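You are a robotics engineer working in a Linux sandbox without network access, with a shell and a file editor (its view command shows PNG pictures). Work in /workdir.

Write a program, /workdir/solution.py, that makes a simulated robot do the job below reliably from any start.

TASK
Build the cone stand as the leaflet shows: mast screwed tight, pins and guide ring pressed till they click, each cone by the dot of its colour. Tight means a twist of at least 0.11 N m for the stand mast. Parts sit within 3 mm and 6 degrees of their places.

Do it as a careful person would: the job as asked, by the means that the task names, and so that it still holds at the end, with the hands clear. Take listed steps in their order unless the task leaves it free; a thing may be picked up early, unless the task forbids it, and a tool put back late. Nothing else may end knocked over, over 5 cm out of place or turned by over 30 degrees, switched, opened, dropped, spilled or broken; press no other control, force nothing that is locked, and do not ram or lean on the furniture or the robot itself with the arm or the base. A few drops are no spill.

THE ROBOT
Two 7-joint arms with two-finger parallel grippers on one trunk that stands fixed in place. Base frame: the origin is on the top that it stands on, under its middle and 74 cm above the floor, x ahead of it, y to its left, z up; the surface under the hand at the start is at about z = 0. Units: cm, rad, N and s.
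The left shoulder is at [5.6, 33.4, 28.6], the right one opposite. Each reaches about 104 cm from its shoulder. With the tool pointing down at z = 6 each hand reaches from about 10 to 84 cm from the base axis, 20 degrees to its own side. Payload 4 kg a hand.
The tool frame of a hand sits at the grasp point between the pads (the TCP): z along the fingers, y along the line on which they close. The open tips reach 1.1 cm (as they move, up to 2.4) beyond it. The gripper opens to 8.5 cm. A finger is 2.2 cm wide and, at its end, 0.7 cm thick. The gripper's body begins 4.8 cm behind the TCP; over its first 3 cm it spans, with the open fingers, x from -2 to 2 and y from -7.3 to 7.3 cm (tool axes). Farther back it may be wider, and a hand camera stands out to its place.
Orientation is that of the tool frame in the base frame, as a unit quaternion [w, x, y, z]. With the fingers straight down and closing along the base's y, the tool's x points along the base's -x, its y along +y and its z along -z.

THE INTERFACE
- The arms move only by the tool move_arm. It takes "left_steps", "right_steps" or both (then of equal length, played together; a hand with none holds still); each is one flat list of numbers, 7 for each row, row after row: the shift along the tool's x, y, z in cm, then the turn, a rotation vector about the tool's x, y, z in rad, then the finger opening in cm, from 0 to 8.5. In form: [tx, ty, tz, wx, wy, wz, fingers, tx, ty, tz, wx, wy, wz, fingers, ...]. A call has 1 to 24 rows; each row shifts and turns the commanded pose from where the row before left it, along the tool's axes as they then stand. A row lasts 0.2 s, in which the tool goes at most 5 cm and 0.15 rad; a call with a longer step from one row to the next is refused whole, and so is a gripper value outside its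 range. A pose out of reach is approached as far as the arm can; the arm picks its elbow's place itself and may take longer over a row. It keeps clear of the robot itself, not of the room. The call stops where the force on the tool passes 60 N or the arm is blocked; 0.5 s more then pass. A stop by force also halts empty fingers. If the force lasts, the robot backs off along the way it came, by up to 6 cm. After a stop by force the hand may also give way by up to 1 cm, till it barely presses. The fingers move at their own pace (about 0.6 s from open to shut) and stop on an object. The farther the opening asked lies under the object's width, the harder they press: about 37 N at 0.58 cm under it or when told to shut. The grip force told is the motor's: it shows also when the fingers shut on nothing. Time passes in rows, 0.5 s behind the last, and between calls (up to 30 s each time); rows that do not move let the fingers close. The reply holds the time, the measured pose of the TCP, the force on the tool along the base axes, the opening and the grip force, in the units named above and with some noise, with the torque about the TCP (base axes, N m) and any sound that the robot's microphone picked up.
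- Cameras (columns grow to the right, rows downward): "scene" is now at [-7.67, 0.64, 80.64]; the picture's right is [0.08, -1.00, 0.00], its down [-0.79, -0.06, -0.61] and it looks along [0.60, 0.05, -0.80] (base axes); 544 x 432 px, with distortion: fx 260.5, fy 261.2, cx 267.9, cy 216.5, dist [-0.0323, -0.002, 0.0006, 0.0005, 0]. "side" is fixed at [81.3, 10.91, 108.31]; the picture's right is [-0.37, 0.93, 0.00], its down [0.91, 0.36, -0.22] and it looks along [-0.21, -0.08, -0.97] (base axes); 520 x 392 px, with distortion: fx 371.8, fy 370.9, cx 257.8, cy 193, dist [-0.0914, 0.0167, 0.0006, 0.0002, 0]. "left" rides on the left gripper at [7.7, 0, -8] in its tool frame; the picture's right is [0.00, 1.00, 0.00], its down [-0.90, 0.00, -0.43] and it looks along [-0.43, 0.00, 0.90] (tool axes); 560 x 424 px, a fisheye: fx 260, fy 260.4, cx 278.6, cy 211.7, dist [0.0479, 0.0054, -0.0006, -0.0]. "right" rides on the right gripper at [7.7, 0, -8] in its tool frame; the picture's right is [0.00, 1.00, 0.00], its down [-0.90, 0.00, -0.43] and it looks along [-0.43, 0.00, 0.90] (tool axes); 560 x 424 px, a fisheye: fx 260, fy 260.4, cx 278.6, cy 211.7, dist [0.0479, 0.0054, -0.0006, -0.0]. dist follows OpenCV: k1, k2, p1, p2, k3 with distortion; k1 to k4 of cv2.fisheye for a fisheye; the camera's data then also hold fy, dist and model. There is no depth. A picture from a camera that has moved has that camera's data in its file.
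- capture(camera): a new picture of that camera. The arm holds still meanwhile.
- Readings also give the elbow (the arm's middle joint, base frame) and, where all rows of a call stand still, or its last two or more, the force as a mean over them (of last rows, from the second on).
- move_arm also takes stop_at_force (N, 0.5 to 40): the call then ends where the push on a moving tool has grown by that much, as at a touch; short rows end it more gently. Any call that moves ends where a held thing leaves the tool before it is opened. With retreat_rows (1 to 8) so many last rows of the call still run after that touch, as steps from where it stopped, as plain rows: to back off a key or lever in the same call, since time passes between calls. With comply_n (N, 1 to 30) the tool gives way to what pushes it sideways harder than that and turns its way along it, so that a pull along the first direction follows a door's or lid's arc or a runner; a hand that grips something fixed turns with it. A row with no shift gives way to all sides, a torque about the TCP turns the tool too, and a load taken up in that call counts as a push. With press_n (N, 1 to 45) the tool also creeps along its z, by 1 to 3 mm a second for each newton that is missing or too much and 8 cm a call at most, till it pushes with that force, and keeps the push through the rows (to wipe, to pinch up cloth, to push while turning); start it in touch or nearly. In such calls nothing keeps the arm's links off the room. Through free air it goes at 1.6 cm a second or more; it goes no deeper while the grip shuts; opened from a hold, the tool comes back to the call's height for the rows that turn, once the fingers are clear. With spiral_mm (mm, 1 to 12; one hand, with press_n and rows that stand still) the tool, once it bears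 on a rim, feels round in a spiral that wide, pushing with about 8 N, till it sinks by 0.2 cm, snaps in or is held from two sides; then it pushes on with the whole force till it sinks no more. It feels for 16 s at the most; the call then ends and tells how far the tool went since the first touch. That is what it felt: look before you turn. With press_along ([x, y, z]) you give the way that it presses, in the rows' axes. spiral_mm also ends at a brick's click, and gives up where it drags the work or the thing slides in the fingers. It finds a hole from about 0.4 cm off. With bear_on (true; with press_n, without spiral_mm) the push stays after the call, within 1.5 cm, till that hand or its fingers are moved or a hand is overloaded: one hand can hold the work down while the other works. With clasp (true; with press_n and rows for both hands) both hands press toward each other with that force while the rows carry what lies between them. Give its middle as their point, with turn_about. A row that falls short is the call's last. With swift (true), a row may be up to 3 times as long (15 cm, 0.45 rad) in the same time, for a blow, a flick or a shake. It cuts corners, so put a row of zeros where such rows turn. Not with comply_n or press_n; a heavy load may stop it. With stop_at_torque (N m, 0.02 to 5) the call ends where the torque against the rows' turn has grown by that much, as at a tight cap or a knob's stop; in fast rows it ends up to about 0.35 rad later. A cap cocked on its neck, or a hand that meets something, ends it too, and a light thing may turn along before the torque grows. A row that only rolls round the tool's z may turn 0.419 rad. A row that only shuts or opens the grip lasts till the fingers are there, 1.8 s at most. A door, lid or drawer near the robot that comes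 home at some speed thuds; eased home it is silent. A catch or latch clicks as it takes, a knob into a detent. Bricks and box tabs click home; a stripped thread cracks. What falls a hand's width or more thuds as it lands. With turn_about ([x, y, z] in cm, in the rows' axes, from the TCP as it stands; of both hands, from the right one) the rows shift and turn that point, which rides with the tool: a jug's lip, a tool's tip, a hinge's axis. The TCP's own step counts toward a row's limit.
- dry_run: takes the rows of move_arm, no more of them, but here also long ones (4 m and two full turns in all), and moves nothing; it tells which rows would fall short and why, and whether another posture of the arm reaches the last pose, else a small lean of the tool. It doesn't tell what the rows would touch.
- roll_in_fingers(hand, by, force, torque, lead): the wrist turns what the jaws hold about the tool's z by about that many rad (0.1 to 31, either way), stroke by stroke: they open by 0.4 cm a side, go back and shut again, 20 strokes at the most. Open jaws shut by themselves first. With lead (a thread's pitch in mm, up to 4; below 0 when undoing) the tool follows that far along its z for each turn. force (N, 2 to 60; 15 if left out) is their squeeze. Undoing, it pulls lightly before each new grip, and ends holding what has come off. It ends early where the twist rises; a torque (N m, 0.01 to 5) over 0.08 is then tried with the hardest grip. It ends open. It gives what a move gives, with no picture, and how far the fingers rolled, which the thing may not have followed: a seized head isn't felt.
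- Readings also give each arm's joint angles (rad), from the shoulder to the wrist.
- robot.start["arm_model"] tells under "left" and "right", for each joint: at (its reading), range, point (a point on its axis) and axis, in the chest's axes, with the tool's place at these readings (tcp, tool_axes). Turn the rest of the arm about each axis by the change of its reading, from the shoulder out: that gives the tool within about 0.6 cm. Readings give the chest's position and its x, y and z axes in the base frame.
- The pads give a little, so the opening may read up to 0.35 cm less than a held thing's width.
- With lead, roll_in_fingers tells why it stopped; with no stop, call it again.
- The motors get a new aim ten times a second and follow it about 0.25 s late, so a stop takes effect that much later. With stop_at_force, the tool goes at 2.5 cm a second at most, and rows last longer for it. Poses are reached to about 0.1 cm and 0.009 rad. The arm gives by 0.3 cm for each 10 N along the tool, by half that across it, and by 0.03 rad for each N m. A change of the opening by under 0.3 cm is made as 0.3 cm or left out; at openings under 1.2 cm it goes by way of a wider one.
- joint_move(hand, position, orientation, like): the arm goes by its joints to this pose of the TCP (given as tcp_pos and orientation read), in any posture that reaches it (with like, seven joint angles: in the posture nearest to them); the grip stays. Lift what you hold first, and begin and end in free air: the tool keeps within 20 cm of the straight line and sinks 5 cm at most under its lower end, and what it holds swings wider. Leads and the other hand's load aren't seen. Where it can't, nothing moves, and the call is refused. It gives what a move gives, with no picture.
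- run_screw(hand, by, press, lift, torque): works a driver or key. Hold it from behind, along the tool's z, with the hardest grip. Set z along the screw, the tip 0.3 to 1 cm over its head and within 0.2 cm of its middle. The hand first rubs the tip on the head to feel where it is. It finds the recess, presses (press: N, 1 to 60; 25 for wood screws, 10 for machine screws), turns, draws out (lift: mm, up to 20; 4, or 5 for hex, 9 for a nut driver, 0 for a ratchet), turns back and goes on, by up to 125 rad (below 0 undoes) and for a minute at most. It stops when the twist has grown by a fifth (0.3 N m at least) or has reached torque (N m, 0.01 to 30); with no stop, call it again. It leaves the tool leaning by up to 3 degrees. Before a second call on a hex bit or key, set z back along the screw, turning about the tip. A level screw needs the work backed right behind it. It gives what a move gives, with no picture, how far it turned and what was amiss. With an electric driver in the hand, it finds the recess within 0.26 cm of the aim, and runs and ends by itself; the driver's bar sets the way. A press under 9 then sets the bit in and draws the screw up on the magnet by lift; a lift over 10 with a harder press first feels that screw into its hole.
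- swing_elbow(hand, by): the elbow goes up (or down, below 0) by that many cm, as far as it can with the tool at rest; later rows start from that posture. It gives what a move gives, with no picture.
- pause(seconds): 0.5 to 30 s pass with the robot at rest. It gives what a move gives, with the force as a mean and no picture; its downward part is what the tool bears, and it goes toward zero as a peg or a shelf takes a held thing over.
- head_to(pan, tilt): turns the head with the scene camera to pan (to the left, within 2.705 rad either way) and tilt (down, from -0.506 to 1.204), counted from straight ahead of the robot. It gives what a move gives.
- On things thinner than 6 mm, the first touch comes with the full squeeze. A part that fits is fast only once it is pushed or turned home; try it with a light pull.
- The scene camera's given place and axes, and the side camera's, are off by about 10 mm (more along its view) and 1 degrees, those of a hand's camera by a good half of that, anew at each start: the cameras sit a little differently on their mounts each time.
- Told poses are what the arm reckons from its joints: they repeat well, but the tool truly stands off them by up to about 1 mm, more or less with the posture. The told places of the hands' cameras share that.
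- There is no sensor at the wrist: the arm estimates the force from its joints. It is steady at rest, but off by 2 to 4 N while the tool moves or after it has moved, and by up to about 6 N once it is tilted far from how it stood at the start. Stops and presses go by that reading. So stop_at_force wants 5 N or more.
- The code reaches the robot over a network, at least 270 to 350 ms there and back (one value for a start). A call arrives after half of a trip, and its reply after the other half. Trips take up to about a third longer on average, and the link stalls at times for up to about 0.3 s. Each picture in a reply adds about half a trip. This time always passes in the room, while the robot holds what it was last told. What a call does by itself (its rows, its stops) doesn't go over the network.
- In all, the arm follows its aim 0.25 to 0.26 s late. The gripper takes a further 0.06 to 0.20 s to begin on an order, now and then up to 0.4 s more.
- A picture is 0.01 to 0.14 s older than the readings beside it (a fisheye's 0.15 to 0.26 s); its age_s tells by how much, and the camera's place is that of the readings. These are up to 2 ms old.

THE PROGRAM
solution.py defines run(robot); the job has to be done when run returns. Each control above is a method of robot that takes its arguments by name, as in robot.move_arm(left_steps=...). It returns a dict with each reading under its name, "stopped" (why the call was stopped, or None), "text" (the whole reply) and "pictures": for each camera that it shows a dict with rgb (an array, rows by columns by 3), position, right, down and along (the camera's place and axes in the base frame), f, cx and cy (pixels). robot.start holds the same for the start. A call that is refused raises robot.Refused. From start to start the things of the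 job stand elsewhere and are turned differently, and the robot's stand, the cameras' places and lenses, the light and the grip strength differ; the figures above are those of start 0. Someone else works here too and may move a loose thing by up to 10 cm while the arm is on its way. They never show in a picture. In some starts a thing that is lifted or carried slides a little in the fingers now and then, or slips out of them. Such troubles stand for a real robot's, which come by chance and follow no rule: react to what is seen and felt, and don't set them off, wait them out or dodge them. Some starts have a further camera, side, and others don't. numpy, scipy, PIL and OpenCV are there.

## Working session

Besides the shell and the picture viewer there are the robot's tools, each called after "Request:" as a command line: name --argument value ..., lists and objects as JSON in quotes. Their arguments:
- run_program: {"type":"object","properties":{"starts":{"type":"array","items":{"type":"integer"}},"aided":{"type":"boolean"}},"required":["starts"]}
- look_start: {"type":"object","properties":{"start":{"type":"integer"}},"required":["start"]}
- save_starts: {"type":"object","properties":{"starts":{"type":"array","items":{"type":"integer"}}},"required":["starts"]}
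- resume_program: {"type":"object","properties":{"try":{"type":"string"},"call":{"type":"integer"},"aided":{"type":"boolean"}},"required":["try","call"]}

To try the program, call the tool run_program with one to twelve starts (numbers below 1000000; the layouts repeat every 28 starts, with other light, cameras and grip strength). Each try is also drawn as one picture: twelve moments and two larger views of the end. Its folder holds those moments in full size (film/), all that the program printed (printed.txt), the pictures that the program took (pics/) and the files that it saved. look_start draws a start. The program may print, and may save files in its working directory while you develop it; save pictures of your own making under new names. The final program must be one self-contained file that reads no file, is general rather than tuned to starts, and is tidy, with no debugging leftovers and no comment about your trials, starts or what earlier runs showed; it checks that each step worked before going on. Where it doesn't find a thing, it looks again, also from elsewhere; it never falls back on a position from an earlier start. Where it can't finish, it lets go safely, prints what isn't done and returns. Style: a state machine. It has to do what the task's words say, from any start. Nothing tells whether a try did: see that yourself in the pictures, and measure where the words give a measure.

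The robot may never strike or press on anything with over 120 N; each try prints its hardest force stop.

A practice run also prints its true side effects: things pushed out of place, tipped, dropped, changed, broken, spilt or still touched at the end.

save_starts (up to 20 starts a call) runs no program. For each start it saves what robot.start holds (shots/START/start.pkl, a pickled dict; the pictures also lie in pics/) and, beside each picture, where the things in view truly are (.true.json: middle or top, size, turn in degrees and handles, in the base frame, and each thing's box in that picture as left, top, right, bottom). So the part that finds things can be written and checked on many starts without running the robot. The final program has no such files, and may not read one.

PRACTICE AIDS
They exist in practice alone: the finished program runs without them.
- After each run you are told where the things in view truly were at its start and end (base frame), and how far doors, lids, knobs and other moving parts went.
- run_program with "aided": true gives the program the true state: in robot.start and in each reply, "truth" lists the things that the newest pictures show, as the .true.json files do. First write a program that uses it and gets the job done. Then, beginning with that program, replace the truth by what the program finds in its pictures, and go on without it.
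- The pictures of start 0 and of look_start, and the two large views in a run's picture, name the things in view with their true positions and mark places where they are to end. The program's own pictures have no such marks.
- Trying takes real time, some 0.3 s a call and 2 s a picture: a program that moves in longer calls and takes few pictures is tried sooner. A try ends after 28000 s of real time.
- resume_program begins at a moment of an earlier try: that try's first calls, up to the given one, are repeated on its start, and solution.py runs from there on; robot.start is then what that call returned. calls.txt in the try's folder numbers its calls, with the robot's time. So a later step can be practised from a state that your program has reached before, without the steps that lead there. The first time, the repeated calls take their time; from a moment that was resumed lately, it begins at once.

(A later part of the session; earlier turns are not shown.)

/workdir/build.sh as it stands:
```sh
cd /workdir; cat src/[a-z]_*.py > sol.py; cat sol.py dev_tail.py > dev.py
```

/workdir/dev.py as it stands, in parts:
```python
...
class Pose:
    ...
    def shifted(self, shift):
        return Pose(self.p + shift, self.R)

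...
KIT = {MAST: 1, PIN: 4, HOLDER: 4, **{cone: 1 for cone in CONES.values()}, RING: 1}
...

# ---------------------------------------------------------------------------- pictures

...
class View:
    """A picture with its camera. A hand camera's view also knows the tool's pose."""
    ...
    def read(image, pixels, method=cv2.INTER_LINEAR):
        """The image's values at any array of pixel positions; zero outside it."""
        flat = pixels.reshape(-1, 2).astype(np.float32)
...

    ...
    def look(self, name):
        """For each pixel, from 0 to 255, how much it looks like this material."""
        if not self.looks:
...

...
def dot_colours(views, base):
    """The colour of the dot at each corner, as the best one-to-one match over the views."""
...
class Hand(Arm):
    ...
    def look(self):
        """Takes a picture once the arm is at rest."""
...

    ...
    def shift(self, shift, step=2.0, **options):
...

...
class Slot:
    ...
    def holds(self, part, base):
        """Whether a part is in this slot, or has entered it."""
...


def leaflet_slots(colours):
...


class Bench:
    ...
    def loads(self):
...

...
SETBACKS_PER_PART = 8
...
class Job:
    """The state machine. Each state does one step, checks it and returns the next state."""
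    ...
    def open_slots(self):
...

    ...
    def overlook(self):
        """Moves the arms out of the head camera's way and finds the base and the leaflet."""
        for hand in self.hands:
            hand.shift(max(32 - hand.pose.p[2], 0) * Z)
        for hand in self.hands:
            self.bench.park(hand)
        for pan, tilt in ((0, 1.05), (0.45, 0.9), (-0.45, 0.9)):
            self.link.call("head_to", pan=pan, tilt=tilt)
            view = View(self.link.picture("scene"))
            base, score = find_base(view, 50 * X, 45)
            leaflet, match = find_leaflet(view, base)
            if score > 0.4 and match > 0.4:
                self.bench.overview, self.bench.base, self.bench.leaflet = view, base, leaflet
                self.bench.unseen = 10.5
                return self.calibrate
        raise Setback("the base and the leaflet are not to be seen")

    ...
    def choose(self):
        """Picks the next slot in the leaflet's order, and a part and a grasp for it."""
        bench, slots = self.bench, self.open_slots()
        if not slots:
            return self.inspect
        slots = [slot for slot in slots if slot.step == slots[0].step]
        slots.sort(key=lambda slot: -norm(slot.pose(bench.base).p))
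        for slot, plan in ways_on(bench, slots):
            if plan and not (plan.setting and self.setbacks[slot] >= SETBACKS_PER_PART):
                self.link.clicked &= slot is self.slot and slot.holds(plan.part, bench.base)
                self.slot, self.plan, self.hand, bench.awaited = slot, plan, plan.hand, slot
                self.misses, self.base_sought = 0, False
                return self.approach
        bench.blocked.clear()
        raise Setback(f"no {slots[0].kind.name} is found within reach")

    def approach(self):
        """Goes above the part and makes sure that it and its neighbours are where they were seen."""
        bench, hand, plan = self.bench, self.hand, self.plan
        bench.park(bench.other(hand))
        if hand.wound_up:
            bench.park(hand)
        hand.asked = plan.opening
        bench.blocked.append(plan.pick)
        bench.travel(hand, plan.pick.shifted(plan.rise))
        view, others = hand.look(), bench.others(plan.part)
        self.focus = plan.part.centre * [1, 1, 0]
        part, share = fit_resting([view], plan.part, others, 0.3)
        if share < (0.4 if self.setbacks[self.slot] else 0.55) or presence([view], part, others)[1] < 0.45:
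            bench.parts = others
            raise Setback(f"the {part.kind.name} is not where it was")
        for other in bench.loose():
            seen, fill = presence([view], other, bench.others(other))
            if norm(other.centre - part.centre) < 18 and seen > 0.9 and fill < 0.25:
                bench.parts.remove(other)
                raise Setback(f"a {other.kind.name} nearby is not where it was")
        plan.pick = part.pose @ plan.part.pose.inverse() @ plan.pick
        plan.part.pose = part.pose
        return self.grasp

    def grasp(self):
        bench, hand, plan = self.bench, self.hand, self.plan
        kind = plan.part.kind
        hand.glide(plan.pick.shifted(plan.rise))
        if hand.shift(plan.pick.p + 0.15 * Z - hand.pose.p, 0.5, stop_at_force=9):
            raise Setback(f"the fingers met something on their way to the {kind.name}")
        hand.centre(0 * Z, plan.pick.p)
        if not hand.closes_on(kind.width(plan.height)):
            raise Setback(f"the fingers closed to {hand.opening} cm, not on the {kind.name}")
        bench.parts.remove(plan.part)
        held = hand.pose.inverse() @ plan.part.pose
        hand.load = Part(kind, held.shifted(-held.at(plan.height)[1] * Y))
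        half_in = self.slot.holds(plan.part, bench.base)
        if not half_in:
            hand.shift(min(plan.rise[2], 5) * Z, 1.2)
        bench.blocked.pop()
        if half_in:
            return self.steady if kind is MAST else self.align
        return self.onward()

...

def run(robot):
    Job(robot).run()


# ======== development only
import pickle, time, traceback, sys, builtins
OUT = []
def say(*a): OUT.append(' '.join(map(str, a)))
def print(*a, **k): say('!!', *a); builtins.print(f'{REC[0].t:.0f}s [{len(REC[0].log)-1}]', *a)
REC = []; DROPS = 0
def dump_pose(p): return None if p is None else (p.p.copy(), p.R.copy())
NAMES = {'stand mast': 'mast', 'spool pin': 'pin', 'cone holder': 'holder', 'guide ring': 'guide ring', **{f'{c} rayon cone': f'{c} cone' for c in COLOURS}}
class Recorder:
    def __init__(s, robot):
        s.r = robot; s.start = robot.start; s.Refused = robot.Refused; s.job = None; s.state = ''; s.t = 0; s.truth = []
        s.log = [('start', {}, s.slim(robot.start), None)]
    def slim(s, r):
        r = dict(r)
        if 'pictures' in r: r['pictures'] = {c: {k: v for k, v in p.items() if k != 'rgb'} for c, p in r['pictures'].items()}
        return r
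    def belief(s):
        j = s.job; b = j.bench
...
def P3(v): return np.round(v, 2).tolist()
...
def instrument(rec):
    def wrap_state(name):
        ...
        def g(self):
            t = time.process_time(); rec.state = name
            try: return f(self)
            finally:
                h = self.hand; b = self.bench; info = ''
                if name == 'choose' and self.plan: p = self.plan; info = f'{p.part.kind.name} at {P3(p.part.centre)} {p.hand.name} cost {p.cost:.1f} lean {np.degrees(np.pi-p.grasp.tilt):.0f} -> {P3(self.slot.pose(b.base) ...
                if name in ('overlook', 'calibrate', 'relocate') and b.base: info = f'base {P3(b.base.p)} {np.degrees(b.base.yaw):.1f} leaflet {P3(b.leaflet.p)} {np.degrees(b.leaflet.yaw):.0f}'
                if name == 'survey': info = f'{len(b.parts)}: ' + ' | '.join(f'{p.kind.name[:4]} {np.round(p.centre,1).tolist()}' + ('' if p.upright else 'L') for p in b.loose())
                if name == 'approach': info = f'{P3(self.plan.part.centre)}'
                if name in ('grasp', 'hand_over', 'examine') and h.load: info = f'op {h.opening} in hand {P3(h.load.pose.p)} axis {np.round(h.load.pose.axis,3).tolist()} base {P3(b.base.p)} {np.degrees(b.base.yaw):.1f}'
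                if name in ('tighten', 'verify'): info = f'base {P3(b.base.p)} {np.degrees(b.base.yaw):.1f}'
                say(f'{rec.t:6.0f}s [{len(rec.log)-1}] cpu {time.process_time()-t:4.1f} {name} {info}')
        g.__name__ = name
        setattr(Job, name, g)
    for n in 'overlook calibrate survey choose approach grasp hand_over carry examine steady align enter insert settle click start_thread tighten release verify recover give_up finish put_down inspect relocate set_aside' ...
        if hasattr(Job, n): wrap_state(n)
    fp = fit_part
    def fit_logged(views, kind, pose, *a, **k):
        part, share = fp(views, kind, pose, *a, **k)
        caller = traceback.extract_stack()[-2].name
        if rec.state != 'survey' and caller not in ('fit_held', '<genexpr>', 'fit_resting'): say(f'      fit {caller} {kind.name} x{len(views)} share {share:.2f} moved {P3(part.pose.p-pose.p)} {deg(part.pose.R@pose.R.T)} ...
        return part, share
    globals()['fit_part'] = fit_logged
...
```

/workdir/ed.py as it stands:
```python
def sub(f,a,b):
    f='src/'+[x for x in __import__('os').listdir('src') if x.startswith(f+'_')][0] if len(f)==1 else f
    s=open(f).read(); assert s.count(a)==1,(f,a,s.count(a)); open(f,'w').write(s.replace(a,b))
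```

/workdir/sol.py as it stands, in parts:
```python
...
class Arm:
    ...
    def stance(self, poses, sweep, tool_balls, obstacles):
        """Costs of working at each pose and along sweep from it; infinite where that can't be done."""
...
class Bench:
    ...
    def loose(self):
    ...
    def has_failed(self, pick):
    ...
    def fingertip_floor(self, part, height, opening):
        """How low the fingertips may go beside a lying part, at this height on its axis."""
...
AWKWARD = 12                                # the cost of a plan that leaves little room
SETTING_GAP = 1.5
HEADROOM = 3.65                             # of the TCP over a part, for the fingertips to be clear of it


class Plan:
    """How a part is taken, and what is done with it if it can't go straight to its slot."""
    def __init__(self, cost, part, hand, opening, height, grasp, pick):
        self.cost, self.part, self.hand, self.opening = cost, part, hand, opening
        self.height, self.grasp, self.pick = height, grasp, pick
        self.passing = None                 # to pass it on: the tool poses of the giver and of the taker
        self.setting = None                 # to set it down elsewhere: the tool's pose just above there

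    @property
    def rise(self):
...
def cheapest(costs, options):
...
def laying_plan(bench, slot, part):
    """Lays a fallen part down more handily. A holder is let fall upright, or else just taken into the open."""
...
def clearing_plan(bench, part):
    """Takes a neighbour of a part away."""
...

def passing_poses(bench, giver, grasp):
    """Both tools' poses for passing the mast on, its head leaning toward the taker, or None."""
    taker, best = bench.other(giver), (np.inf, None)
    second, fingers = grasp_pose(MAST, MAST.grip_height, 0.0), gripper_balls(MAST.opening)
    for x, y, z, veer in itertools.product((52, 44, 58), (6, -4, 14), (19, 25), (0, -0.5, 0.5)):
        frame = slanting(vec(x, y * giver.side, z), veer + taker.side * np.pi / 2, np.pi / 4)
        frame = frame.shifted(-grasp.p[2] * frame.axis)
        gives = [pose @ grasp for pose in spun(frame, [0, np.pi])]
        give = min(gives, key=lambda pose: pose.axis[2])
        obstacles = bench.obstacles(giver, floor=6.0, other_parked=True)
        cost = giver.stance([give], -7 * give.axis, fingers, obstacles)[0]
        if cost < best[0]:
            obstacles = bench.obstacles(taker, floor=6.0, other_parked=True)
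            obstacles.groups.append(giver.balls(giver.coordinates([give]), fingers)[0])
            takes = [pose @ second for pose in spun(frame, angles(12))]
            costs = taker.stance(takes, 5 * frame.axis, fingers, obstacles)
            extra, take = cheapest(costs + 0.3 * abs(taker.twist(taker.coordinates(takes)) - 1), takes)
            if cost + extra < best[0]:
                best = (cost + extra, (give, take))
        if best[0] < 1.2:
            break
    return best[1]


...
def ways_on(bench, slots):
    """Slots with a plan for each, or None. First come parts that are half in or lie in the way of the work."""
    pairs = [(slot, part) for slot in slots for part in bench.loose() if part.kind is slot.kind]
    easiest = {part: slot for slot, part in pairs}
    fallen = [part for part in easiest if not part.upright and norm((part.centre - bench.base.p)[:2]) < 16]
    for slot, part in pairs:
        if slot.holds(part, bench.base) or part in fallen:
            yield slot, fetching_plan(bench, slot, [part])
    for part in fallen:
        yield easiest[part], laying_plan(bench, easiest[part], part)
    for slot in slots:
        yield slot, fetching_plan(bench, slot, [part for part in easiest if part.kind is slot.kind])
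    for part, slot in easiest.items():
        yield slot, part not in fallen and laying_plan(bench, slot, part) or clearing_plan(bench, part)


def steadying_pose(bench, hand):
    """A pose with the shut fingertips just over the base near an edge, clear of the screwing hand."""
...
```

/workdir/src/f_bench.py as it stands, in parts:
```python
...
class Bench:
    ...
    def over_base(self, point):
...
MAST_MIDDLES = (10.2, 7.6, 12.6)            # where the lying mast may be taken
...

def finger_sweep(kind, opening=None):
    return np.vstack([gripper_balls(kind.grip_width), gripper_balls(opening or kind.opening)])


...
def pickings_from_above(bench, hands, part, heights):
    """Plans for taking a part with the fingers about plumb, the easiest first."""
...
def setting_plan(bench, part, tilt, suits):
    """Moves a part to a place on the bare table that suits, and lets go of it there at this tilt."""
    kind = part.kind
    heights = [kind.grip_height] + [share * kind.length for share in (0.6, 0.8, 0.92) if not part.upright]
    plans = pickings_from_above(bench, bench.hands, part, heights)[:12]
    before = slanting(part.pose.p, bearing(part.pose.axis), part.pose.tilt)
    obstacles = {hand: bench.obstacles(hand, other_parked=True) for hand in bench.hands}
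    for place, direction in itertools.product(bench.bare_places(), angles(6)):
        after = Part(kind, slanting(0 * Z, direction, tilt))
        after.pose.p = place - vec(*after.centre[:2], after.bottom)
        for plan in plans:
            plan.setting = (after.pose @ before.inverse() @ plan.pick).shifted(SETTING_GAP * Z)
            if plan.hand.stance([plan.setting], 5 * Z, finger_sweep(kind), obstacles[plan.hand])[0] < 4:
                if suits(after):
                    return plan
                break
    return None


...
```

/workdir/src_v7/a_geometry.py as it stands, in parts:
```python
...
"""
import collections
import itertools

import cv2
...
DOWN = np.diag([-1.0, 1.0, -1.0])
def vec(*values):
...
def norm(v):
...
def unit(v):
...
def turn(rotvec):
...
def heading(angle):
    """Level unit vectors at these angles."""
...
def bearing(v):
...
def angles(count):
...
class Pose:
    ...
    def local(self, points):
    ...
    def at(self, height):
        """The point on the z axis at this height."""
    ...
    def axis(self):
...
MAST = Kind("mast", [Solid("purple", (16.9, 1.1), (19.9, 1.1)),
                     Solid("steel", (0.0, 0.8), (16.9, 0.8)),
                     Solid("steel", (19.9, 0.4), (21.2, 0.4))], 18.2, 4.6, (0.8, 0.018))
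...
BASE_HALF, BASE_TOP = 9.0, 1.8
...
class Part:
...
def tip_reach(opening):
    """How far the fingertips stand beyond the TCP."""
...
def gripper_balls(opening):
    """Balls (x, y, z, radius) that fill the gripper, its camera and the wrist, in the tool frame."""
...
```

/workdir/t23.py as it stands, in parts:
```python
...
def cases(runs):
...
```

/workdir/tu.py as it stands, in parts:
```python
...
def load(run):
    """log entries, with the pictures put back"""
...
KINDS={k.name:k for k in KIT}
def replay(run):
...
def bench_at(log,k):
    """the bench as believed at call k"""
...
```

```bash
cd /workdir; export OMP_NUM_THREADS=1 OPENBLAS_NUM_THREADS=1; python - <<'E'
from ed import sub
sub('f','''        self.setting = None                 # to set it down elsewhere: the tool's pose just above there
''','''        self.setting = None                 # to set it down elsewhere: the tool's pose just above there
        self.shove = None                   # to push it along instead, with the fingers shut: the shift
''')
sub('f','''def passing_poses(bench, giver, grasp):''','''def shoving_pose(bench, hand, part, way):
    """The cost and tool pose of setting the shut fingertips behind a lying part, to push it this way."""
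    across, balls = np.cross(Z, way), part.balls
    line = balls[abs((balls[:, :3] - part.centre) @ across) < 1]
    behind = part.centre + (((line[:, :3] - part.centre) @ way - line[:, 3]).min() - 1.9) * way
    behind[2] = bench.fingertip_floor(part, part.kind.length / 2, 5)
    tips = vec(*[(x, y, tip_reach(0)) for x in (-1.1, 1.1) for y in (-0.7, 0.7)])
    poses = []
    for lean, spin in itertools.product([0 * Z, *(0.6 * heading(angles(8)))], bearing(way) + angles(4)):
        R = turn(lean) @ turn(spin * Z) @ DOWN
        corners = tips @ R.T
        lowest = corners[corners[:, 2] < corners[:, 2].min() + 0.3]
        poses.append(Pose(behind - vec(*lowest.mean(0)[:2], lowest[:, 2].min()), R))
    fingers = gripper_balls(0)
    costs = hand.stance(poses, 6 * Z, fingers, bench.obstacles(hand, other_parked=True))
    costs += hand.stance(poses, SHOVE * way, fingers, bench.obstacles(hand, [part], other_parked=True))
    costs[[bench.has_failed(pose) for pose in poses]] = np.inf
    return cheapest(costs + [3 * (np.pi - pose.tilt) for pose in poses], poses)


def shoving_plan(bench, part):
    """Pushes a lying part that no grasp gets at toward more room."""
    if part.upright:
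        return None
    obstacles = bench.obstacles(bench.hands[0], [part], other_parked=True, base=part.bottom < BASE_TOP - 0.5)
    ways = heading(bearing(part.pose.axis) + angles(12))
    tracks = np.linspace(0, SHOVE, 9)[:, None] * ways[:, None]
    gaps = obstacles.gaps(part.balls + np.concatenate([tracks, 0 * tracks[..., :1]], -1)[:, :, None])
    gains = gaps[:, -1] + 0.5 * norm(part.centre + SHOVE * ways - bench.base.p).clip(0, 16)
    for i in np.argsort(-gains):
        if gaps[i].min() > min(gaps[i, 0], 0) - 0.25:
            for hand in sorted(bench.hands, key=lambda hand: norm(hand.shoulder - part.centre)):
                cost, pose = shoving_pose(bench, hand, part, ways[i])
                if np.isfinite(cost):
                    plan = Plan(cost, part, hand, 0.0, None, None, pose)
                    plan.shove = SHOVE * ways[i]
                    return plan
    return None


def passing_poses(bench, giver, grasp):''')
sub('f','''SETTING_GAP = 1.5
''','''SETTING_GAP = 1.5
SHOVE = 7.0
''')
sub('f','''        yield slot, part not in fallen and laying_plan(bench, slot, part) or clearing_plan(bench, part)
''','''        yield slot, part not in fallen and laying_plan(bench, slot, part) or clearing_plan(bench, part)
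    for part, slot in easiest.items():
        yield slot, shoving_plan(bench, part)
''')
E
sh build.sh; cat > t72.py <<'E'
from t61 import *
f=open('none.pkl','rb'); cases=[]
while True:
    try: cases.append(pickle.load(f))
    except EOFError: break
for run,k,name,p,R in cases:
    log=pickle.load(open(f'runs/{run}/log.pkl','rb')); b=bench_at(log,k)
    for h in b.hands: h.load=None
    part=Part(KINDS[name],Pose(p,R)); b.parts.append(part); t=time.time(); pl=shoving_plan(b,part)
    print(run,k,name,b.base.local(part.pose.p).round(1),b.base.local(part.pose.at(part.kind.length)).round(1),[q.kind.name[:3]+str(b.base.local(q.centre)[:2].round()) for q in b.parts if 0<norm(q.centre-part.centre)<13],'\n    ',pl and (pl.hand.name,round(pl.cost,1),(pl.shove@b.base.R).round(1),b.base.local(pl.pick.p).round(1),(pl.pick.axis@b.base.R).round(2)),round(time.time()-t,1))
for run,k in (('026_start132',376),('026_start134',428),('025_start128',442)):
    log=pickle.load(open(f'runs/{run}/log.pkl','rb')); b=bench_at(log,k); part=[p for p in b.loose() if not p.upright][0]; t=time.time(); pl=shoving_plan(b,part)
    print(run,k,b.base.local(part.pose.p).round(1),b.base.local(part.pose.at(part.kind.length)).round(1),[q.kind.name[:3]+str(b.base.local(q.centre)[:2].round()) for q in b.parts if 0<norm(q.centre-part.centre)<13],'\n    ',pl and (pl.hand.name,round(pl.cost,1),(pl.shove@b.base.R).round(1),b.base.local(pl.pick.p).round(1),(pl.pick.axis@b.base.R).round(2)),round(time.time()-t,1))
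E
python t72.py; sed -n 1,100p src/a_geometry.py | grep -n "def \|class "; grep -n "def tilt" -A4 src/a_geometry.py
```

```text
024_start124 332 holder [ 3.  -3.5  4. ] [ 4.5 -7.2  2.7] ['mas[ 0. -0.]', 'pin[ 5. -5.]', 'pin[5. 5.]', 'pin[-5. -5.]'] 
     None 0.5
024_start124 204 pin [ 8.4 34.8  1.3] [ 0.5 38.6  0.8] ['pin[ 9. 39.]', 'pin[-4. 41.]', 'pin[ 0. 41.]'] 
     ('left', np.float64(6.7), array([-3. , -6.3,  0. ]), array([ 5.7, 38.3,  3.3]), array([ 0.08,  0.56, -0.83])) 0.1
024_start121 500 blue cone [ 0.3 -3.7  4.2] [-8.2  1.6  3.5] ['mas[-0.  0.]', 'pin[5. 5.]', 'pin[ 5. -5.]', 'pin[-5.  5.]', 'pin[-5. -5.]', 'hol[5. 5.]', 'hol[ 5. -5.]', 'hol[-5.  5.]', 'hol[-5. -5.]', 'yel[5. 5.]', 'red[ 5. -5.]', 'gre[-5.  5.]'] 
     None 0.2
024_start121 267 pin [-3.4 11.2  0.9] [ 5.3 10.4  0.4] ['pin[5. 5.]'] 
     ('left', np.float64(4.1), array([ 7. , -0.6,  0. ]), array([-5.4, 11.4,  2.6]), array([ 0.,  0., -1.])) 1.0
024_start126 301 pin [-8.   7.2  2.7] [0.4 4.7 2.2] ['mas[-0. -0.]', 'pin[5. 5.]', 'pin[-5.  5.]'] 
     None 1.1
024_start116 264 pin [-1.6  2.7  2.7] [ 6.1 -1.5  2.2] ['mas[ 0. -0.]', 'pin[ 5. -5.]'] 
     None 1.0
024_start126 235 pin [-3.3  0.4  2.7] [2.8 6.7 2.2] ['mas[-0. -0.]', 'pin[5. 5.]'] 
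     ('left', np.float64(13.8), array([-6.8,  1.7,  0. ]), array([2.2, 3.7, 4.6]), array([-0.01, -0.56, -0.83])) 0.5
026_start132 376 [ 2.5 10.6  0.8] [11.3 11.3  0.3] ['pin[5. 5.]'] 
     ('left', np.float64(3.2), array([-7. , -0.6,  0. ]), array([13.4, 12.3,  2.6]), array([-0.01, -0.56, -0.83])) 0.7
026_start134 428 [27.4  4.3  1.5] [20.4  9.5  1. ] ['gui[25. 10.]'] 
     ('left', np.float64(12.2), array([-6.4, -2.8,  0. ]), array([27. ,  8. ,  3.5]), array([-0.33, -0.46, -0.83])) 0.5
025_start128 442 [6.1 6.4 2.6] [ 4.5 -2.2  2.1] ['mas[-0.  0.]', 'pin[ 5. -5.]', 'pin[-5. -5.]', 'pin[-5.  5.]'] 
     ('left', np.float64(10.6), array([6.6, 2.3, 0. ]), array([2.4, 1.7, 4.8]), array([-0.17, -0.54, -0.83])) 0.1
23:def vec(*values):
27:def norm(v):
31:def unit(v):
35:def wrap(angle, period=2 * np.pi):
39:def turn(rotvec):
43:def heading(angle):
49:def bearing(v):
53:def swing(a, b):
59:def ramp(x, zero, one):
63:def angles(count):
67:class Pose:
68:    def __init__(self, p=(0, 0, 0), R=np.eye(3)):
71:    def __matmul__(self, other):
74:    def inverse(self):
77:    def apply(self, points):
80:    def local(self, points):
83:    def shifted(self, shift):
86:    def turned(self, rotvec, about):
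90:    def at(self, height):
95:    def axis(self):
99:    def tilt(self):
99:    def tilt(self):
100-        return np.arccos(np.clip(self.R[2, 2], -1, 1))
101-
102-    @property
103-    def yaw(self):
```

```bash
cd /workdir; export OMP_NUM_THREADS=1 OPENBLAS_NUM_THREADS=1; python - <<'E'
from ed import sub
sub('f','''# to push it along instead, with the fingers shut: the shift''','''# to push it along instead, with the fingers shut: the tool's last pose''')
sub('f','''    gains = gaps[:, -1] + 0.5 * norm(part.centre + SHOVE * ways - bench.base.p).clip(0, 16)
    for i in np.argsort(-gains):
        if gaps[i].min() > min(gaps[i, 0], 0) - 0.25:
            for hand in sorted(bench.hands, key=lambda hand: norm(hand.shoulder - part.centre)):
                cost, pose = shoving_pose(bench, hand, part, ways[i])
                if np.isfinite(cost):
                    plan = Plan(cost, part, hand, 0.0, None, None, pose)
                    plan.shove = SHOVE * ways[i]
                    return plan
    return None
''','''    snags = np.minimum(gaps[:, 0], 0) - gaps.min(1)
    gains = gaps[:, -1] + 0.5 * norm(part.centre + SHOVE * ways - bench.base.p).clip(0, 16) - 8 * snags.clip(0)
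    hands = sorted(bench.hands, key=lambda hand: norm(hand.shoulder - part.centre))
    for way, hand in itertools.product([ways[i] for i in np.argsort(-gains) if snags[i] < 0.8], hands):
        cost, pose = shoving_pose(bench, hand, part, way)
        if np.isfinite(cost):
            plan = Plan(cost, part, hand, 0.0, None, None, pose)
            plan.shove = pose.shifted(SHOVE * way)
            return plan
    return None
''')
sub('g','''            if plan and not (plan.setting and self.setbacks[slot] >= SETBACKS_PER_PART):''','''            if plan and not ((plan.setting or plan.shove) and self.setbacks[slot] >= SETBACKS_PER_PART):''')
sub('g','''        view, others = hand.look(), bench.others(plan.part)
        self.focus = plan.part.centre * [1, 1, 0]
''','''        self.focus = plan.part.centre * [1, 1, 0]
        if plan.shove:
            return self.shove
        view, others = hand.look(), bench.others(plan.part)
''')
sub('g','''    def grasp(self):
''','''    def shove(self):
        """Pushes a part along with the shut fingers, toward where it can be taken."""
        hand, plan = self.hand, self.plan
        self.setbacks[self.slot] += 1
        if not hand.shift(plan.pick.p - hand.pose.p, 0.5, stop_at_force=7):
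            hand.shift(plan.shove.p - hand.pose.p, 0.5, stop_at_force=7)
        hand.shift(plan.rise)
        hand.asked, self.focus = 8.5, hand.pose.p * [1, 1, 0]
        self.bench.parts.remove(plan.part)
        return self.relocate

    def grasp(self):
''')
sub('dev_tail.py','relocate set_aside','relocate set_aside shove')
sub('dev_tail.py',"lean {np.degrees(np.pi-p.grasp.tilt):.0f}","op {p.opening:.1f} h {p.height} lean {np.degrees(np.pi-(p.grasp or p.pick).tilt):.0f}")
sub('dev_tail.py',"if p.setting else '')","if p.setting else '') + (f' SHOVE {P3(p.pick.p)} {P3(p.shove.p)}' if p.shove else '')")
sub('t72.py',"(pl.shove@b.base.R).round(1),b.base.local(pl.pick.p).round(1),(pl.pick.axis@b.base.R).round(2)),round(time.time()-t,1))\nfor","((pl.shove.p-pl.pick.p)@b.base.R).round(1),b.base.local(pl.pick.p).round(1),(pl.pick.axis@b.base.R).round(2)),round(time.time()-t,1))\nfor")
sub('t72.py',"(pl.shove@b.base.R)","((pl.shove.p-pl.pick.p)@b.base.R)")
E
sh build.sh; python t72.py | grep -v "^0"
cat > mkresume.py <<'E'
"""solution.py that goes on from call k of a run, with the belief of that moment: mkresume.py run k [state] [extra code]"""
import sys,base64,zlib
from tu import *
run,k=sys.argv[1],int(sys.argv[2]); state=sys.argv[3] if len(sys.argv)>3 else 'survey'; extra=sys.argv[4] if len(sys.argv)>4 else 'pass'
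log=load(run); bel=log[k+1][3]; pic=next(e for e in log if e[0]=='capture' and e[1]['camera']=='scene')[2]['pictures']['scene']
_,vs=replay(run); cal=[v for v in vs if v.state=='calibrate']; colours=dot_colours(cal,cal[-1].base)
pic=dict(pic); pic['rgb']=cv2.imencode('.jpg',pic['rgb'],[1,95])[1].tobytes()
blob=base64.b64encode(zlib.compress(pickle.dumps((bel,pic,colours)))).decode()
open('solution.py','w').write(open('dev.py').read()+f'''
def run(robot):
    import base64,zlib
    bel,pic,colours=pickle.loads(zlib.decompress(base64.b64decode({blob!r})))
    pic['rgb']=cv2.imdecode(np.frombuffer(pic['rgb'],np.uint8),1)
    rec = Recorder(robot); REC.append(rec); instrument(rec); K={{k.name:k for k in KIT}}
    try:
        j=rec.job=Job(rec); b=j.bench; b.base,b.leaflet,b.colours,b.overview,b.unseen=Pose(*bel['base']),Pose(*bel['leaflet']),colours,View(pic),-9.0
        j.slots=leaflet_slots(colours)
        for h in j.hands: h.mount=Pose(*bel['hands'][h.name]['mount'])
        for n,p,s in bel['parts']:
            part=Part(K[n],Pose(*p)); b.parts.append(part)
            if s: part.slot=next(x for x in j.slots if x.holds(part,b.base))
        j.slot=b.awaited=j.open_slots()[0]
        {extra}
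        j.overlook=j.{state}; j.run()
    except Exception: builtins.print(traceback.format_exc()); say(traceback.format_exc())
    finally: pickle.dump(rec.log, open('log.pkl', 'wb')); open('dev.txt', 'w').write('\\n'.join(OUT) + '\\n')
''')
E
grep -v "  fit " runs/025_start128/dev.txt | grep "survey\|!!" | cut -c1-60 | head -20
```

```text
     None 0.7
     ('left', np.float64(6.7), array([-3. , -6.3,  0. ]), array([ 5.7, 38.3,  3.3]), array([ 0.08,  0.56, -0.83])) 0.1
     None 0.2
     ('left', np.float64(4.1), array([ 7. , -0.6,  0. ]), array([-5.4, 11.4,  2.6]), array([ 0.,  0., -1.])) 1.0
     None 1.6
     None 1.5
     ('left', np.float64(13.8), array([-6.8,  1.7,  0. ]), array([2.2, 3.7, 4.6]), array([-0.01, -0.56, -0.83])) 0.8
     ('left', np.float64(3.2), array([-7. , -0.6,  0. ]), array([13.4, 12.3,  2.6]), array([-0.01, -0.56, -0.83])) 0.8
     ('left', np.float64(12.2), array([-6.4, -2.8,  0. ]), array([27. ,  8. ,  3.5]), array([-0.33, -0.46, -0.83])) 0.6
     ('left', np.float64(10.6), array([6.6, 2.3, 0. ]), array([2.4, 1.7, 4.8]), array([-0.17, -0.54, -0.83])) 0.1
   164s [114] cpu 12.8 survey 14: red  [49.0, -22.1, 5.6] | 
!! DROP mast at [57.74, 2.3, 24.61]
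!! carry: the mast has left the fingers
   290s [173] cpu  4.2 survey 14: red  [48.9, -22.3, 5.4] | 
!! DROP pin at [65.33, 8.15, 17.34]
!! carry: the pin has left the fingers
   615s [288] cpu  3.4 survey 14: red  [49.0, -22.3, 5.5] | 
!! choose: no pin is found within reach
   912s [441] cpu  5.3 survey 14: red  [49.0, -22.1, 5.5] | 
!! choose: no pin is found within reach
   989s [495] cpu  4.8 survey 14: red  [49.0, -22.1, 5.5] | 
!! choose: no pin is found within reach
  1065s [549] cpu  3.8 survey 14: red  [49.0, -22.1, 5.5] | 
!! choose: no pin is found within reach
  1141s [603] cpu  4.7 survey 14: red  [49.0, -22.1, 5.5] | 
!! choose: no pin is found within reach
  1220s [657] cpu  3.5 survey 14: red  [49.0, -22.1, 5.5] | 
!! choose: no pin is found within reach
  1294s [711] cpu  4.4 survey 14: red  [49.0, -22.1, 5.5] | 
!! choose: no pin is found within reach
```

```bash
cd /workdir; export OMP_NUM_THREADS=1 OPENBLAS_NUM_THREADS=1; python - <<'E'
from ed import sub
sub('f','''    for lean, spin in itertools.product([0 * Z, *(0.6 * heading(angles(8)))], bearing(way) + angles(4)):''','''    leans = np.vstack([0 * Z, 0.5 * heading(angles(8)), 0.9 * heading(angles(12))])
    for lean, spin in itertools.product(leans, bearing(way) + angles(4)):''')
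E
sh build.sh; python t72.py | grep -v "^0"; python mkresume.py 025_start128 441 choose "j.slots=j.slots[:5]"
```

```text
     None 1.7
     ('left', np.float64(9.3), array([-3. , -6.3,  0. ]), array([ 4.6, 38.6,  3.2]), array([ 0.07,  0.47, -0.88])) 0.2
     None 0.4
     ('left', np.float64(4.1), array([ 7. , -0.6,  0. ]), array([-5.4, 11.4,  2.6]), array([ 0.,  0., -1.])) 2.1
     ('left', np.float64(11.5), array([ 4.8, -5.1,  0. ]), array([-4.8,  9.1,  4.3]), array([-0.4 , -0.67, -0.62])) 3.3
     ('left', np.float64(11.7), array([-0.2,  7. ,  0. ]), array([ 3.6, -1.9,  4.5]), array([-0.65, -0.43, -0.62])) 0.9
     ('left', np.float64(11.1), array([-6.8,  1.7,  0. ]), array([2.1, 4. , 4.6]), array([ 0.38, -0.68, -0.62])) 1.2
     ('left', np.float64(3.3), array([-7. , -0.6,  0. ]), array([13.3, 11.5,  2.6]), array([ 0.,  0., -1.])) 1.6
     ('left', np.float64(9.4), array([-6.4, -2.8,  0. ]), array([26.9,  7.7,  3.5]), array([-0.28, -0.39, -0.88])) 1.1
     ('left', np.float64(8.5), array([6.6, 2.3, 0. ]), array([2.7, 2.4, 4.5]), array([-0.24, -0.75, -0.62])) 0.1
```

Request:
resume_program --try "025_start128" --call 441 --aided true

```text
start 128: the program ran to its end; ended at 2463 s after 1081 calls; force stops 0; side effects: cones pin1 on the floor; picture: runs/027_start128/film.png
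truly, at the start (base frame, cm): cone stand base middle [60.1, 3.2, 1.7], turned -162.0 degrees; cone holder middle [59.5, -37.4, 2.6], turned 0.0 degrees; red rayon cone middle [49.0, -22.1, 5.5], turned 0.0 degrees; cone holder middle [57.6, -30.6, 2.6], turned -158.0 degrees; yellow rayon cone middle [45.8, -37.6, 5.5], turned 59.0 degrees; cone holder middle [55.8, -22.6, 2.6], turned 179.0 degrees; green rayon cone middle [50.3, -12.9, 5.5], turned 88.0 degrees; cone holder middle [59.5, -14.6, 2.6], turned 0.0 degrees; blue rayon cone middle [45.9, -29.0, 5.5], turned -97.0 degrees; spool pin middle [55.2, 43.1, 5.2], turned -3.0 degrees; spool pin middle [51.0, 43.3, 5.2], turned -3.0 degrees; spool pin middle [46.8, 43.6, 5.2], turned -3.0 degrees; spool pin middle [42.6, 43.8, 5.2], turned -3.0 degrees; stand mast middle [60.6, 31.3, 2.1], turned 177.0 degrees; guide ring middle [47.9, 28.5, 1.8], turned -3.0 degrees; stand parts tray middle [51.6, 32.8, 1.0], turned 87.0 degrees
truly, at the end (base frame, cm): cone stand base middle [59.7, 3.5, 1.7], turned -162.0 degrees; cone holder middle [59.5, -37.4, 2.6], turned 0.0 degrees; red rayon cone middle [49.0, -22.1, 5.5], turned 0.0 degrees; cone holder middle [57.2, -30.9, 2.6], turned -163.0 degrees; yellow rayon cone middle [45.8, -37.6, 5.5], turned 59.0 degrees; cone holder middle [55.8, -22.6, 2.6], turned 179.0 degrees; green rayon cone middle [50.3, -12.9, 5.5], turned 88.0 degrees; cone holder middle [61.5, -31.3, 2.6], turned 119.0 degrees; blue rayon cone middle [45.9, -29.0, 5.5], turned -97.0 degrees; spool pin middle [65.9, 0.3, 5.0], turned -133.0 degrees; spool pin middle [83.5, 27.0, -73.4], turned -9.0 degrees; spool pin middle [53.4, 6.7, 5.0], turned -88.0 degrees; spool pin middle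 [56.4, -2.8, 5.0], turned -76.0 degrees; stand mast middle [59.7, 3.5, 12.9], turned 142.0 degrees; guide ring middle [47.9, 28.5, 1.8], turned -3.0 degrees; pink daisy t-shirt middle [30.4, -51.3, 3.2], its own corners (two of the hem, then the upper outer ends) [[30.0, -43.4, 0.1], [30.8, -50.6, 0.1], [20.6, -56.2, 0.1], [38.1, -45.8, 0.1]], the middle of its top edge [28.2, -59.7, 0.5], 21% lying open
946s heard thud in shove
1160s [153] choose: no pin is found within reach
1356s [288] choose: no pin is found within reach
1542s [419] choose: no pin is found within reach
1731s [554] choose: no pin is found within reach
1918s [688] choose: no pin is found within reach
2102s [819] choose: no pin is found within reach
2281s [949] choose: no pin is found within reach
2453s [1079] choose: no pin is found within reach
2463s [1081] Not done: pin
```

```bash
cd /workdir; export OMP_NUM_THREADS=1 OPENBLAS_NUM_THREADS=1; head -22 src/a_geometry.py; python - <<'E'
from ed import sub
s=open('src/f_bench.py').read()
a=s.index('def shoving_pose'); b=s.index('def passing_poses')
s=s[:a]+'''def shoving_pose(bench, hand, part, shift):
    """The cost and tool pose of setting the shut fingertips behind a lying part, to push it by shift."""
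    way, balls = unit(shift), part.balls - np.r_[part.centre, 0]
    line = balls[abs(balls[:, :3] @ np.cross(Z, way)) < 1]
    behind = part.centre + ((line[:, :3] @ way - line[:, 3]).min() - SHOVING_GAP) * way
    behind[2] = bench.fingertip_floor(part, part.kind.length / 2, 5)
    tips = vec(*[(x, y, tip_reach(0)) for x in (-1.1, 1.1) for y in (-0.7, 0.7)])
    leans, poses = np.vstack([0 * Z, 0.5 * heading(angles(8)), 0.9 * heading(angles(12))]), []
    for lean, spin in itertools.product(leans, bearing(way) + angles(4)):
        R = turn(lean) @ turn(spin * Z) @ DOWN
        corners = tips @ R.T
        lowest = corners[corners[:, 2] < corners[:, 2].min() + 0.3]
        poses.append(Pose(behind - vec(*lowest.mean(0)[:2], lowest[:, 2].min()), R))
    fingers = gripper_balls(0)
    costs = hand.stance(poses, 6 * Z, fingers, bench.obstacles(hand, other_parked=True))
    costs += hand.stance(poses, shift + way, fingers, bench.obstacles(hand, [part], other_parked=True))
    costs[[bench.has_failed(pose) for pose in poses]] = np.inf
    return cheapest(costs + [3 * (np.pi - pose.tilt) for pose in poses], poses)


def shoving_plan(bench, part):
    """Pushes a lying part that no grasp gets at a short way, to where one does. It stays on its level."""
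    cleared = copy.copy(bench)
    cleared.parts = bench.others(part)
    obstacles = cleared.obstacles(bench.hands[0], other_parked=True, base=part.bottom < BASE_TOP - 0.5)
    hands = sorted(bench.hands, key=lambda hand: norm(hand.shoulder - part.centre))
    for length, way in itertools.product((2.5, 4.5, 7.0), heading(bearing(part.pose.axis) + angles(12))):
        track = [Part(part.kind, part.pose.shifted(share * length * way)) for share in np.linspace(0, 1, 9)]
        gaps, moved = obstacles.gaps(np.array([step.balls for step in track])), track[-1]
        if (gaps.min() > min(gaps[0], 0) - 0.6 and gaps[-1] > 0.2
                and (part.bottom < BASE_TOP - 0.5 or bench.over_base(moved.centre + 1.5 * way))
                and pickings_from_above(cleared, hands, moved, lying_grips(part.kind))):
            for hand in hands:
                cost, pose = shoving_pose(bench, hand, part, length * way)
                if np.isfinite(cost):
                    plan = Plan(cost, part, hand, 0.0, None, None, pose)
                    plan.shove = pose.shifted((length + 1) * way)
                    return plan
    return None


'''+s[b:]
open('src/f_bench.py','w').write(s)
sub('f','SHOVE = 7.0\n','SHOVING_GAP = 1.9\n')
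sub('f','''    heights = [kind.grip_height] + [share * kind.length for share in (0.6, 0.8, 0.92) if not part.upright]
    plans = pickings_from_above(bench, bench.hands, part, heights)[:12]
''','''    plans = pickings_from_above(bench, bench.hands, part, grip_heights(part))[:12]
''')
sub('f','lying_grips(part.kind)','grip_heights(part)')
sub('f','''def finger_sweep(''','''def grip_heights(part):
    """Where along its axis a part may be taken, if not to build it in at once."""
    if part.kind is MAST:
        return MAST_MIDDLES
    return [part.kind.grip_height] + [share * part.kind.length for share in (0.6, 0.8, 0.92) if not part.upright]


def finger_sweep(''')
sub('f','yield slot, shoving_plan(bench, part)','yield slot, not part.upright and shoving_plan(bench, part)')
sub('a','import collections\n','import collections\nimport copy\n')
E
sh build.sh; python t72.py | grep -v "^0"
```

```text
"""Builds the cone stand in the leaflet's order: mast, pins, holders, cones, guide ring.

Lengths are in cm, angles in rad, forces in N. Every part is a solid of revolution whose
own frame has its origin in the middle of its lower end and z along its axis.
"""
import collections
import itertools

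import cv2
import numpy as np
from scipy.ndimage import gaussian_filter1d
from scipy.optimize import least_squares
from scipy.spatial import ConvexHull
from scipy.spatial.distance import cdist
from scipy.spatial.transform import Rotation

# ---------------------------------------------------------------------------- geometry

X, Y, Z = np.eye(3)
DOWN = np.diag([-1.0, 1.0, -1.0])


     None 10.1
     ('left', np.float64(11.8), array([-2.9, -2. ,  0. ]), array([ 5.7, 37.5,  3.1]), array([ 0.48,  0.62, -0.62])) 1.4
     None 0.0
     ('left', np.float64(13.0), array([-3.5,  0.3,  0. ]), array([ 7.6, 10.4,  2.9]), array([-0.31,  0.37, -0.88])) 5.2
     ('left', np.float64(11.6), array([-3.4,  1. ,  0. ]), array([2.2, 4.7, 4.7]), array([-0.01, -0.48, -0.88])) 3.9
     ('left', np.float64(11.1), array([-0.1,  3.5,  0. ]), array([ 3.6, -1.9,  4.5]), array([-0.65, -0.43, -0.62])) 2.5
     ('left', np.float64(10.1), array([2.4, 2.5, 0. ]), array([-5.5, -0.2,  4.6]), array([ 0.38, -0.68, -0.62])) 0.6
     ('left', np.float64(14.4), array([-3.2,  1.5,  0. ]), array([10. , 10.2,  2.8]), array([ 0.48, -0.01, -0.88])) 4.4
     ('left', np.float64(1.5), array([-2.8,  2.1,  0. ]), array([29. ,  3.2,  3.3]), array([ 0.,  0., -1.])) 0.7
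     ('left', np.float64(6.8), array([ 2.7, -2.3,  0. ]), array([3. , 4.2, 4.8]), array([-0.15, -0.46, -0.88])) 0.5
```

```bash
cd /workdir; export OMP_NUM_THREADS=1 OPENBLAS_NUM_THREADS=1; python mkresume.py 025_start128 441 choose "j.slots=j.slots[:5]"
```

```text
(no output)
```

Request:
resume_program --try "025_start128" --call 441 --aided true

```text
start 128: the program ran to its end; ended at 2452 s after 1081 calls; force stops 0; side effects: cones pin1 on the floor; picture: runs/028_start128/film.png
truly, at the start (base frame, cm): cone stand base middle [60.1, 3.2, 1.7], turned -162.0 degrees; cone holder middle [59.5, -37.4, 2.6], turned 0.0 degrees; red rayon cone middle [49.0, -22.1, 5.5], turned 0.0 degrees; cone holder middle [57.6, -30.6, 2.6], turned -158.0 degrees; yellow rayon cone middle [45.8, -37.6, 5.5], turned 59.0 degrees; cone holder middle [55.8, -22.6, 2.6], turned 179.0 degrees; green rayon cone middle [50.3, -12.9, 5.5], turned 88.0 degrees; cone holder middle [59.5, -14.6, 2.6], turned 0.0 degrees; blue rayon cone middle [45.9, -29.0, 5.5], turned -97.0 degrees; spool pin middle [55.2, 43.1, 5.2], turned -3.0 degrees; spool pin middle [51.0, 43.3, 5.2], turned -3.0 degrees; spool pin middle [46.8, 43.6, 5.2], turned -3.0 degrees; spool pin middle [42.6, 43.8, 5.2], turned -3.0 degrees; stand mast middle [60.6, 31.3, 2.1], turned 177.0 degrees; guide ring middle [47.9, 28.5, 1.8], turned -3.0 degrees; stand parts tray middle [51.6, 32.8, 1.0], turned 87.0 degrees
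truly, at the end (base frame, cm): cone stand base middle [59.7, 3.5, 1.7], turned -162.0 degrees; cone holder middle [59.5, -37.4, 2.6], turned 0.0 degrees; red rayon cone middle [49.0, -22.1, 5.5], turned 0.0 degrees; cone holder middle [57.2, -30.9, 2.6], turned -163.0 degrees; yellow rayon cone middle [45.8, -37.6, 5.5], turned 59.0 degrees; cone holder middle [55.8, -22.6, 2.6], turned 179.0 degrees; green rayon cone middle [50.3, -12.9, 5.5], turned 88.0 degrees; cone holder middle [61.5, -31.3, 2.6], turned 119.0 degrees; blue rayon cone middle [45.9, -29.0, 5.5], turned -97.0 degrees; spool pin middle [65.9, 0.3, 5.0], turned -133.0 degrees; spool pin middle [82.9, 0.5, -73.4], turned -23.0 degrees; spool pin middle [53.4, 6.7, 5.0], turned -88.0 degrees; spool pin middle [56.4, -2.8, 5.0], turned -76.0 degrees; stand mast middle [59.7, 3.5, 12.9], turned 142.0 degrees; guide ring middle [47.9, 28.5, 1.8], turned -3.0 degrees; pink daisy t-shirt middle [30.4, -51.3, 3.2], its own corners (two of the hem, then the upper outer ends) [[30.0, -43.4, 0.1], [30.8, -50.6, 0.1], [20.6, -56.2, 0.1], [38.1, -45.8, 0.1]], the middle of its top edge [28.2, -59.7, 0.5], 21% lying open
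949s heard thud, thud in shove
1155s [153] choose: no pin is found within reach
1353s [288] choose: no pin is found within reach
1532s [419] choose: no pin is found within reach
1716s [554] choose: no pin is found within reach
1904s [688] choose: no pin is found within reach
2084s [819] choose: no pin is found within reach
2265s [949] choose: no pin is found within reach
2442s [1079] choose: no pin is found within reach
2452s [1081] Not done: pin
```

```bash
cd /workdir; cat > sh.sh <<'E'
# short log of a run
grep -v "  fit \|^      \[.*\]     at\|cpu.* \(align\|enter\|insert\|settle\|release\|carry\|recover\|click\) $" runs/$1/dev.txt | sed -e 's/survey 1[0-9]:.*| \([^|]*L\)/survey .. \1/' | cut -c1-${2:-200}
E
sh sh.sh $(ls runs | tail -1) | head -50
```

```text
     0s [0] cpu 25.1 choose pin at [64.13, 7.12, 2.36] left cost 6.8 op 0.0 h None lean 29 -> [62.95, 9.79, 0.6] SHOVE [61.29, 8.39, 4.8] [64.52, 7.04, 4.8]
   942s [2] cpu  0.0 approach [64.13, 7.12, 2.36]
      [5]    thud, thud 
   949s [5] cpu  0.0 shove 
   970s [17] cpu  1.1 relocate base [59.66, 3.5, 0.0] 17.7 leaflet [19.8, 4.2, 0.0] 97
  1155s [153] cpu 26.4 survey 13: red  [49.0, -22.1, 5.5] | yell [45.8, -37.6, 5.5] | gree [50.3, -12.9, 5.5] | blue [45.9, -29.0, 5.5] | guid [47.9, 28.5, 1.7] | hold [55.8, -22.6, 2.6] | hold [59.5,
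  1155s [153] cpu  0.0 choose pin at [64.13, 7.12, 2.36] left cost 6.8 op 0.0 h None lean 29 -> [62.9, 9.78, 0.6] SHOVE [61.29, 8.39, 4.8] [64.52, 7.04, 4.8]
!! choose: no pin is found within reach
  1353s [288] cpu 17.7 survey 13: red  [49.0, -22.1, 5.5] | yell [45.8, -37.6, 5.5] | gree [50.3, -12.9, 5.5] | blue [45.9, -29.0, 5.5] | guid [47.9, 28.5, 1.7] | hold [55.8, -22.6, 2.5] | hold [59.5,
  1353s [288] cpu  0.0 choose pin at [64.13, 7.12, 2.36] left cost 6.8 op 0.0 h None lean 29 -> [62.9, 9.78, 0.6] SHOVE [61.29, 8.39, 4.8] [64.52, 7.04, 4.8]
!! choose: no pin is found within reach
  1532s [419] cpu 17.5 survey 13: red  [49.0, -22.1, 5.5] | yell [45.8, -37.6, 5.5] | gree [50.3, -12.9, 5.5] | blue [45.9, -29.0, 5.5] | guid [47.9, 28.5, 1.7] | hold [55.8, -22.6, 2.6] | hold [59.5,
  1532s [419] cpu  0.0 choose pin at [64.13, 7.12, 2.36] left cost 6.8 op 0.0 h None lean 29 -> [62.9, 9.78, 0.6] SHOVE [61.29, 8.39, 4.8] [64.52, 7.04, 4.8]
!! choose: no pin is found within reach
  1716s [554] cpu 24.8 survey 13: red  [49.0, -22.1, 5.6] | yell [45.8, -37.6, 5.5] | gree [50.3, -12.9, 5.5] | blue [45.9, -29.0, 5.5] | guid [47.9, 28.5, 1.7] | hold [55.8, -22.6, 2.6] | hold [59.5,
  1716s [554] cpu  0.0 choose pin at [64.13, 7.12, 2.36] left cost 6.8 op 0.0 h None lean 29 -> [62.9, 9.78, 0.6] SHOVE [61.29, 8.39, 4.8] [64.52, 7.04, 4.8]
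!! choose: no pin is found within reach
  1904s [688] cpu 16.7 survey 13: red  [49.0, -22.1, 5.5] | yell [45.8, -37.6, 5.6] | gree [50.3, -12.9, 5.5] | blue [45.9, -29.0, 5.6] | guid [47.9, 28.5, 1.6] | hold [55.8, -22.6, 2.6] | hold [59.5,
  1904s [688] cpu  0.0 choose pin at [64.13, 7.12, 2.36] left cost 6.8 op 0.0 h None lean 29 -> [62.9, 9.78, 0.6] SHOVE [61.29, 8.39, 4.8] [64.52, 7.04, 4.8]
!! choose: no pin is found within reach
  2084s [819] cpu 20.1 survey 13: red  [49.0, -22.1, 5.5] | yell [45.8, -37.6, 5.5] | gree [50.3, -12.9, 5.5] | blue [45.9, -29.0, 5.6] | guid [47.9, 28.5, 1.7] | hold [55.8, -22.6, 2.6] | hold [59.5,
  2084s [819] cpu  0.0 choose pin at [64.13, 7.12, 2.36] left cost 6.8 op 0.0 h None lean 29 -> [62.9, 9.78, 0.6] SHOVE [61.29, 8.39, 4.8] [64.52, 7.04, 4.8]
!! choose: no pin is found within reach
  2265s [949] cpu 19.7 survey 13: red  [49.0, -22.1, 5.5] | yell [45.8, -37.6, 5.5] | gree [50.3, -13.0, 5.5] | blue [45.9, -29.0, 5.5] | guid [47.9, 28.5, 1.7] | hold [55.8, -22.6, 2.6] | hold [59.5,
  2265s [949] cpu  0.0 choose pin at [64.13, 7.12, 2.36] left cost 6.8 op 0.0 h None lean 29 -> [62.9, 9.78, 0.6] SHOVE [61.29, 8.39, 4.8] [64.52, 7.04, 4.8]
!! choose: no pin is found within reach
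  2442s [1079] cpu 14.1 survey 13: red  [49.0, -22.1, 5.5] | yell [45.8, -37.6, 5.5] | gree [50.3, -12.9, 5.5] | blue [45.9, -29.0, 5.6] | guid [47.9, 28.5, 1.7] | hold [55.8, -22.6, 2.6] | hold [59.5
  2442s [1079] cpu  0.0 choose pin at [64.13, 7.12, 2.36] left cost 6.8 op 0.0 h None lean 29 -> [62.9, 9.78, 0.6] SHOVE [61.29, 8.39, 4.8] [64.52, 7.04, 4.8]
!! choose: no pin is found within reach
!! Not done: pin
  2452s [1081] cpu  0.0 give_up 
```

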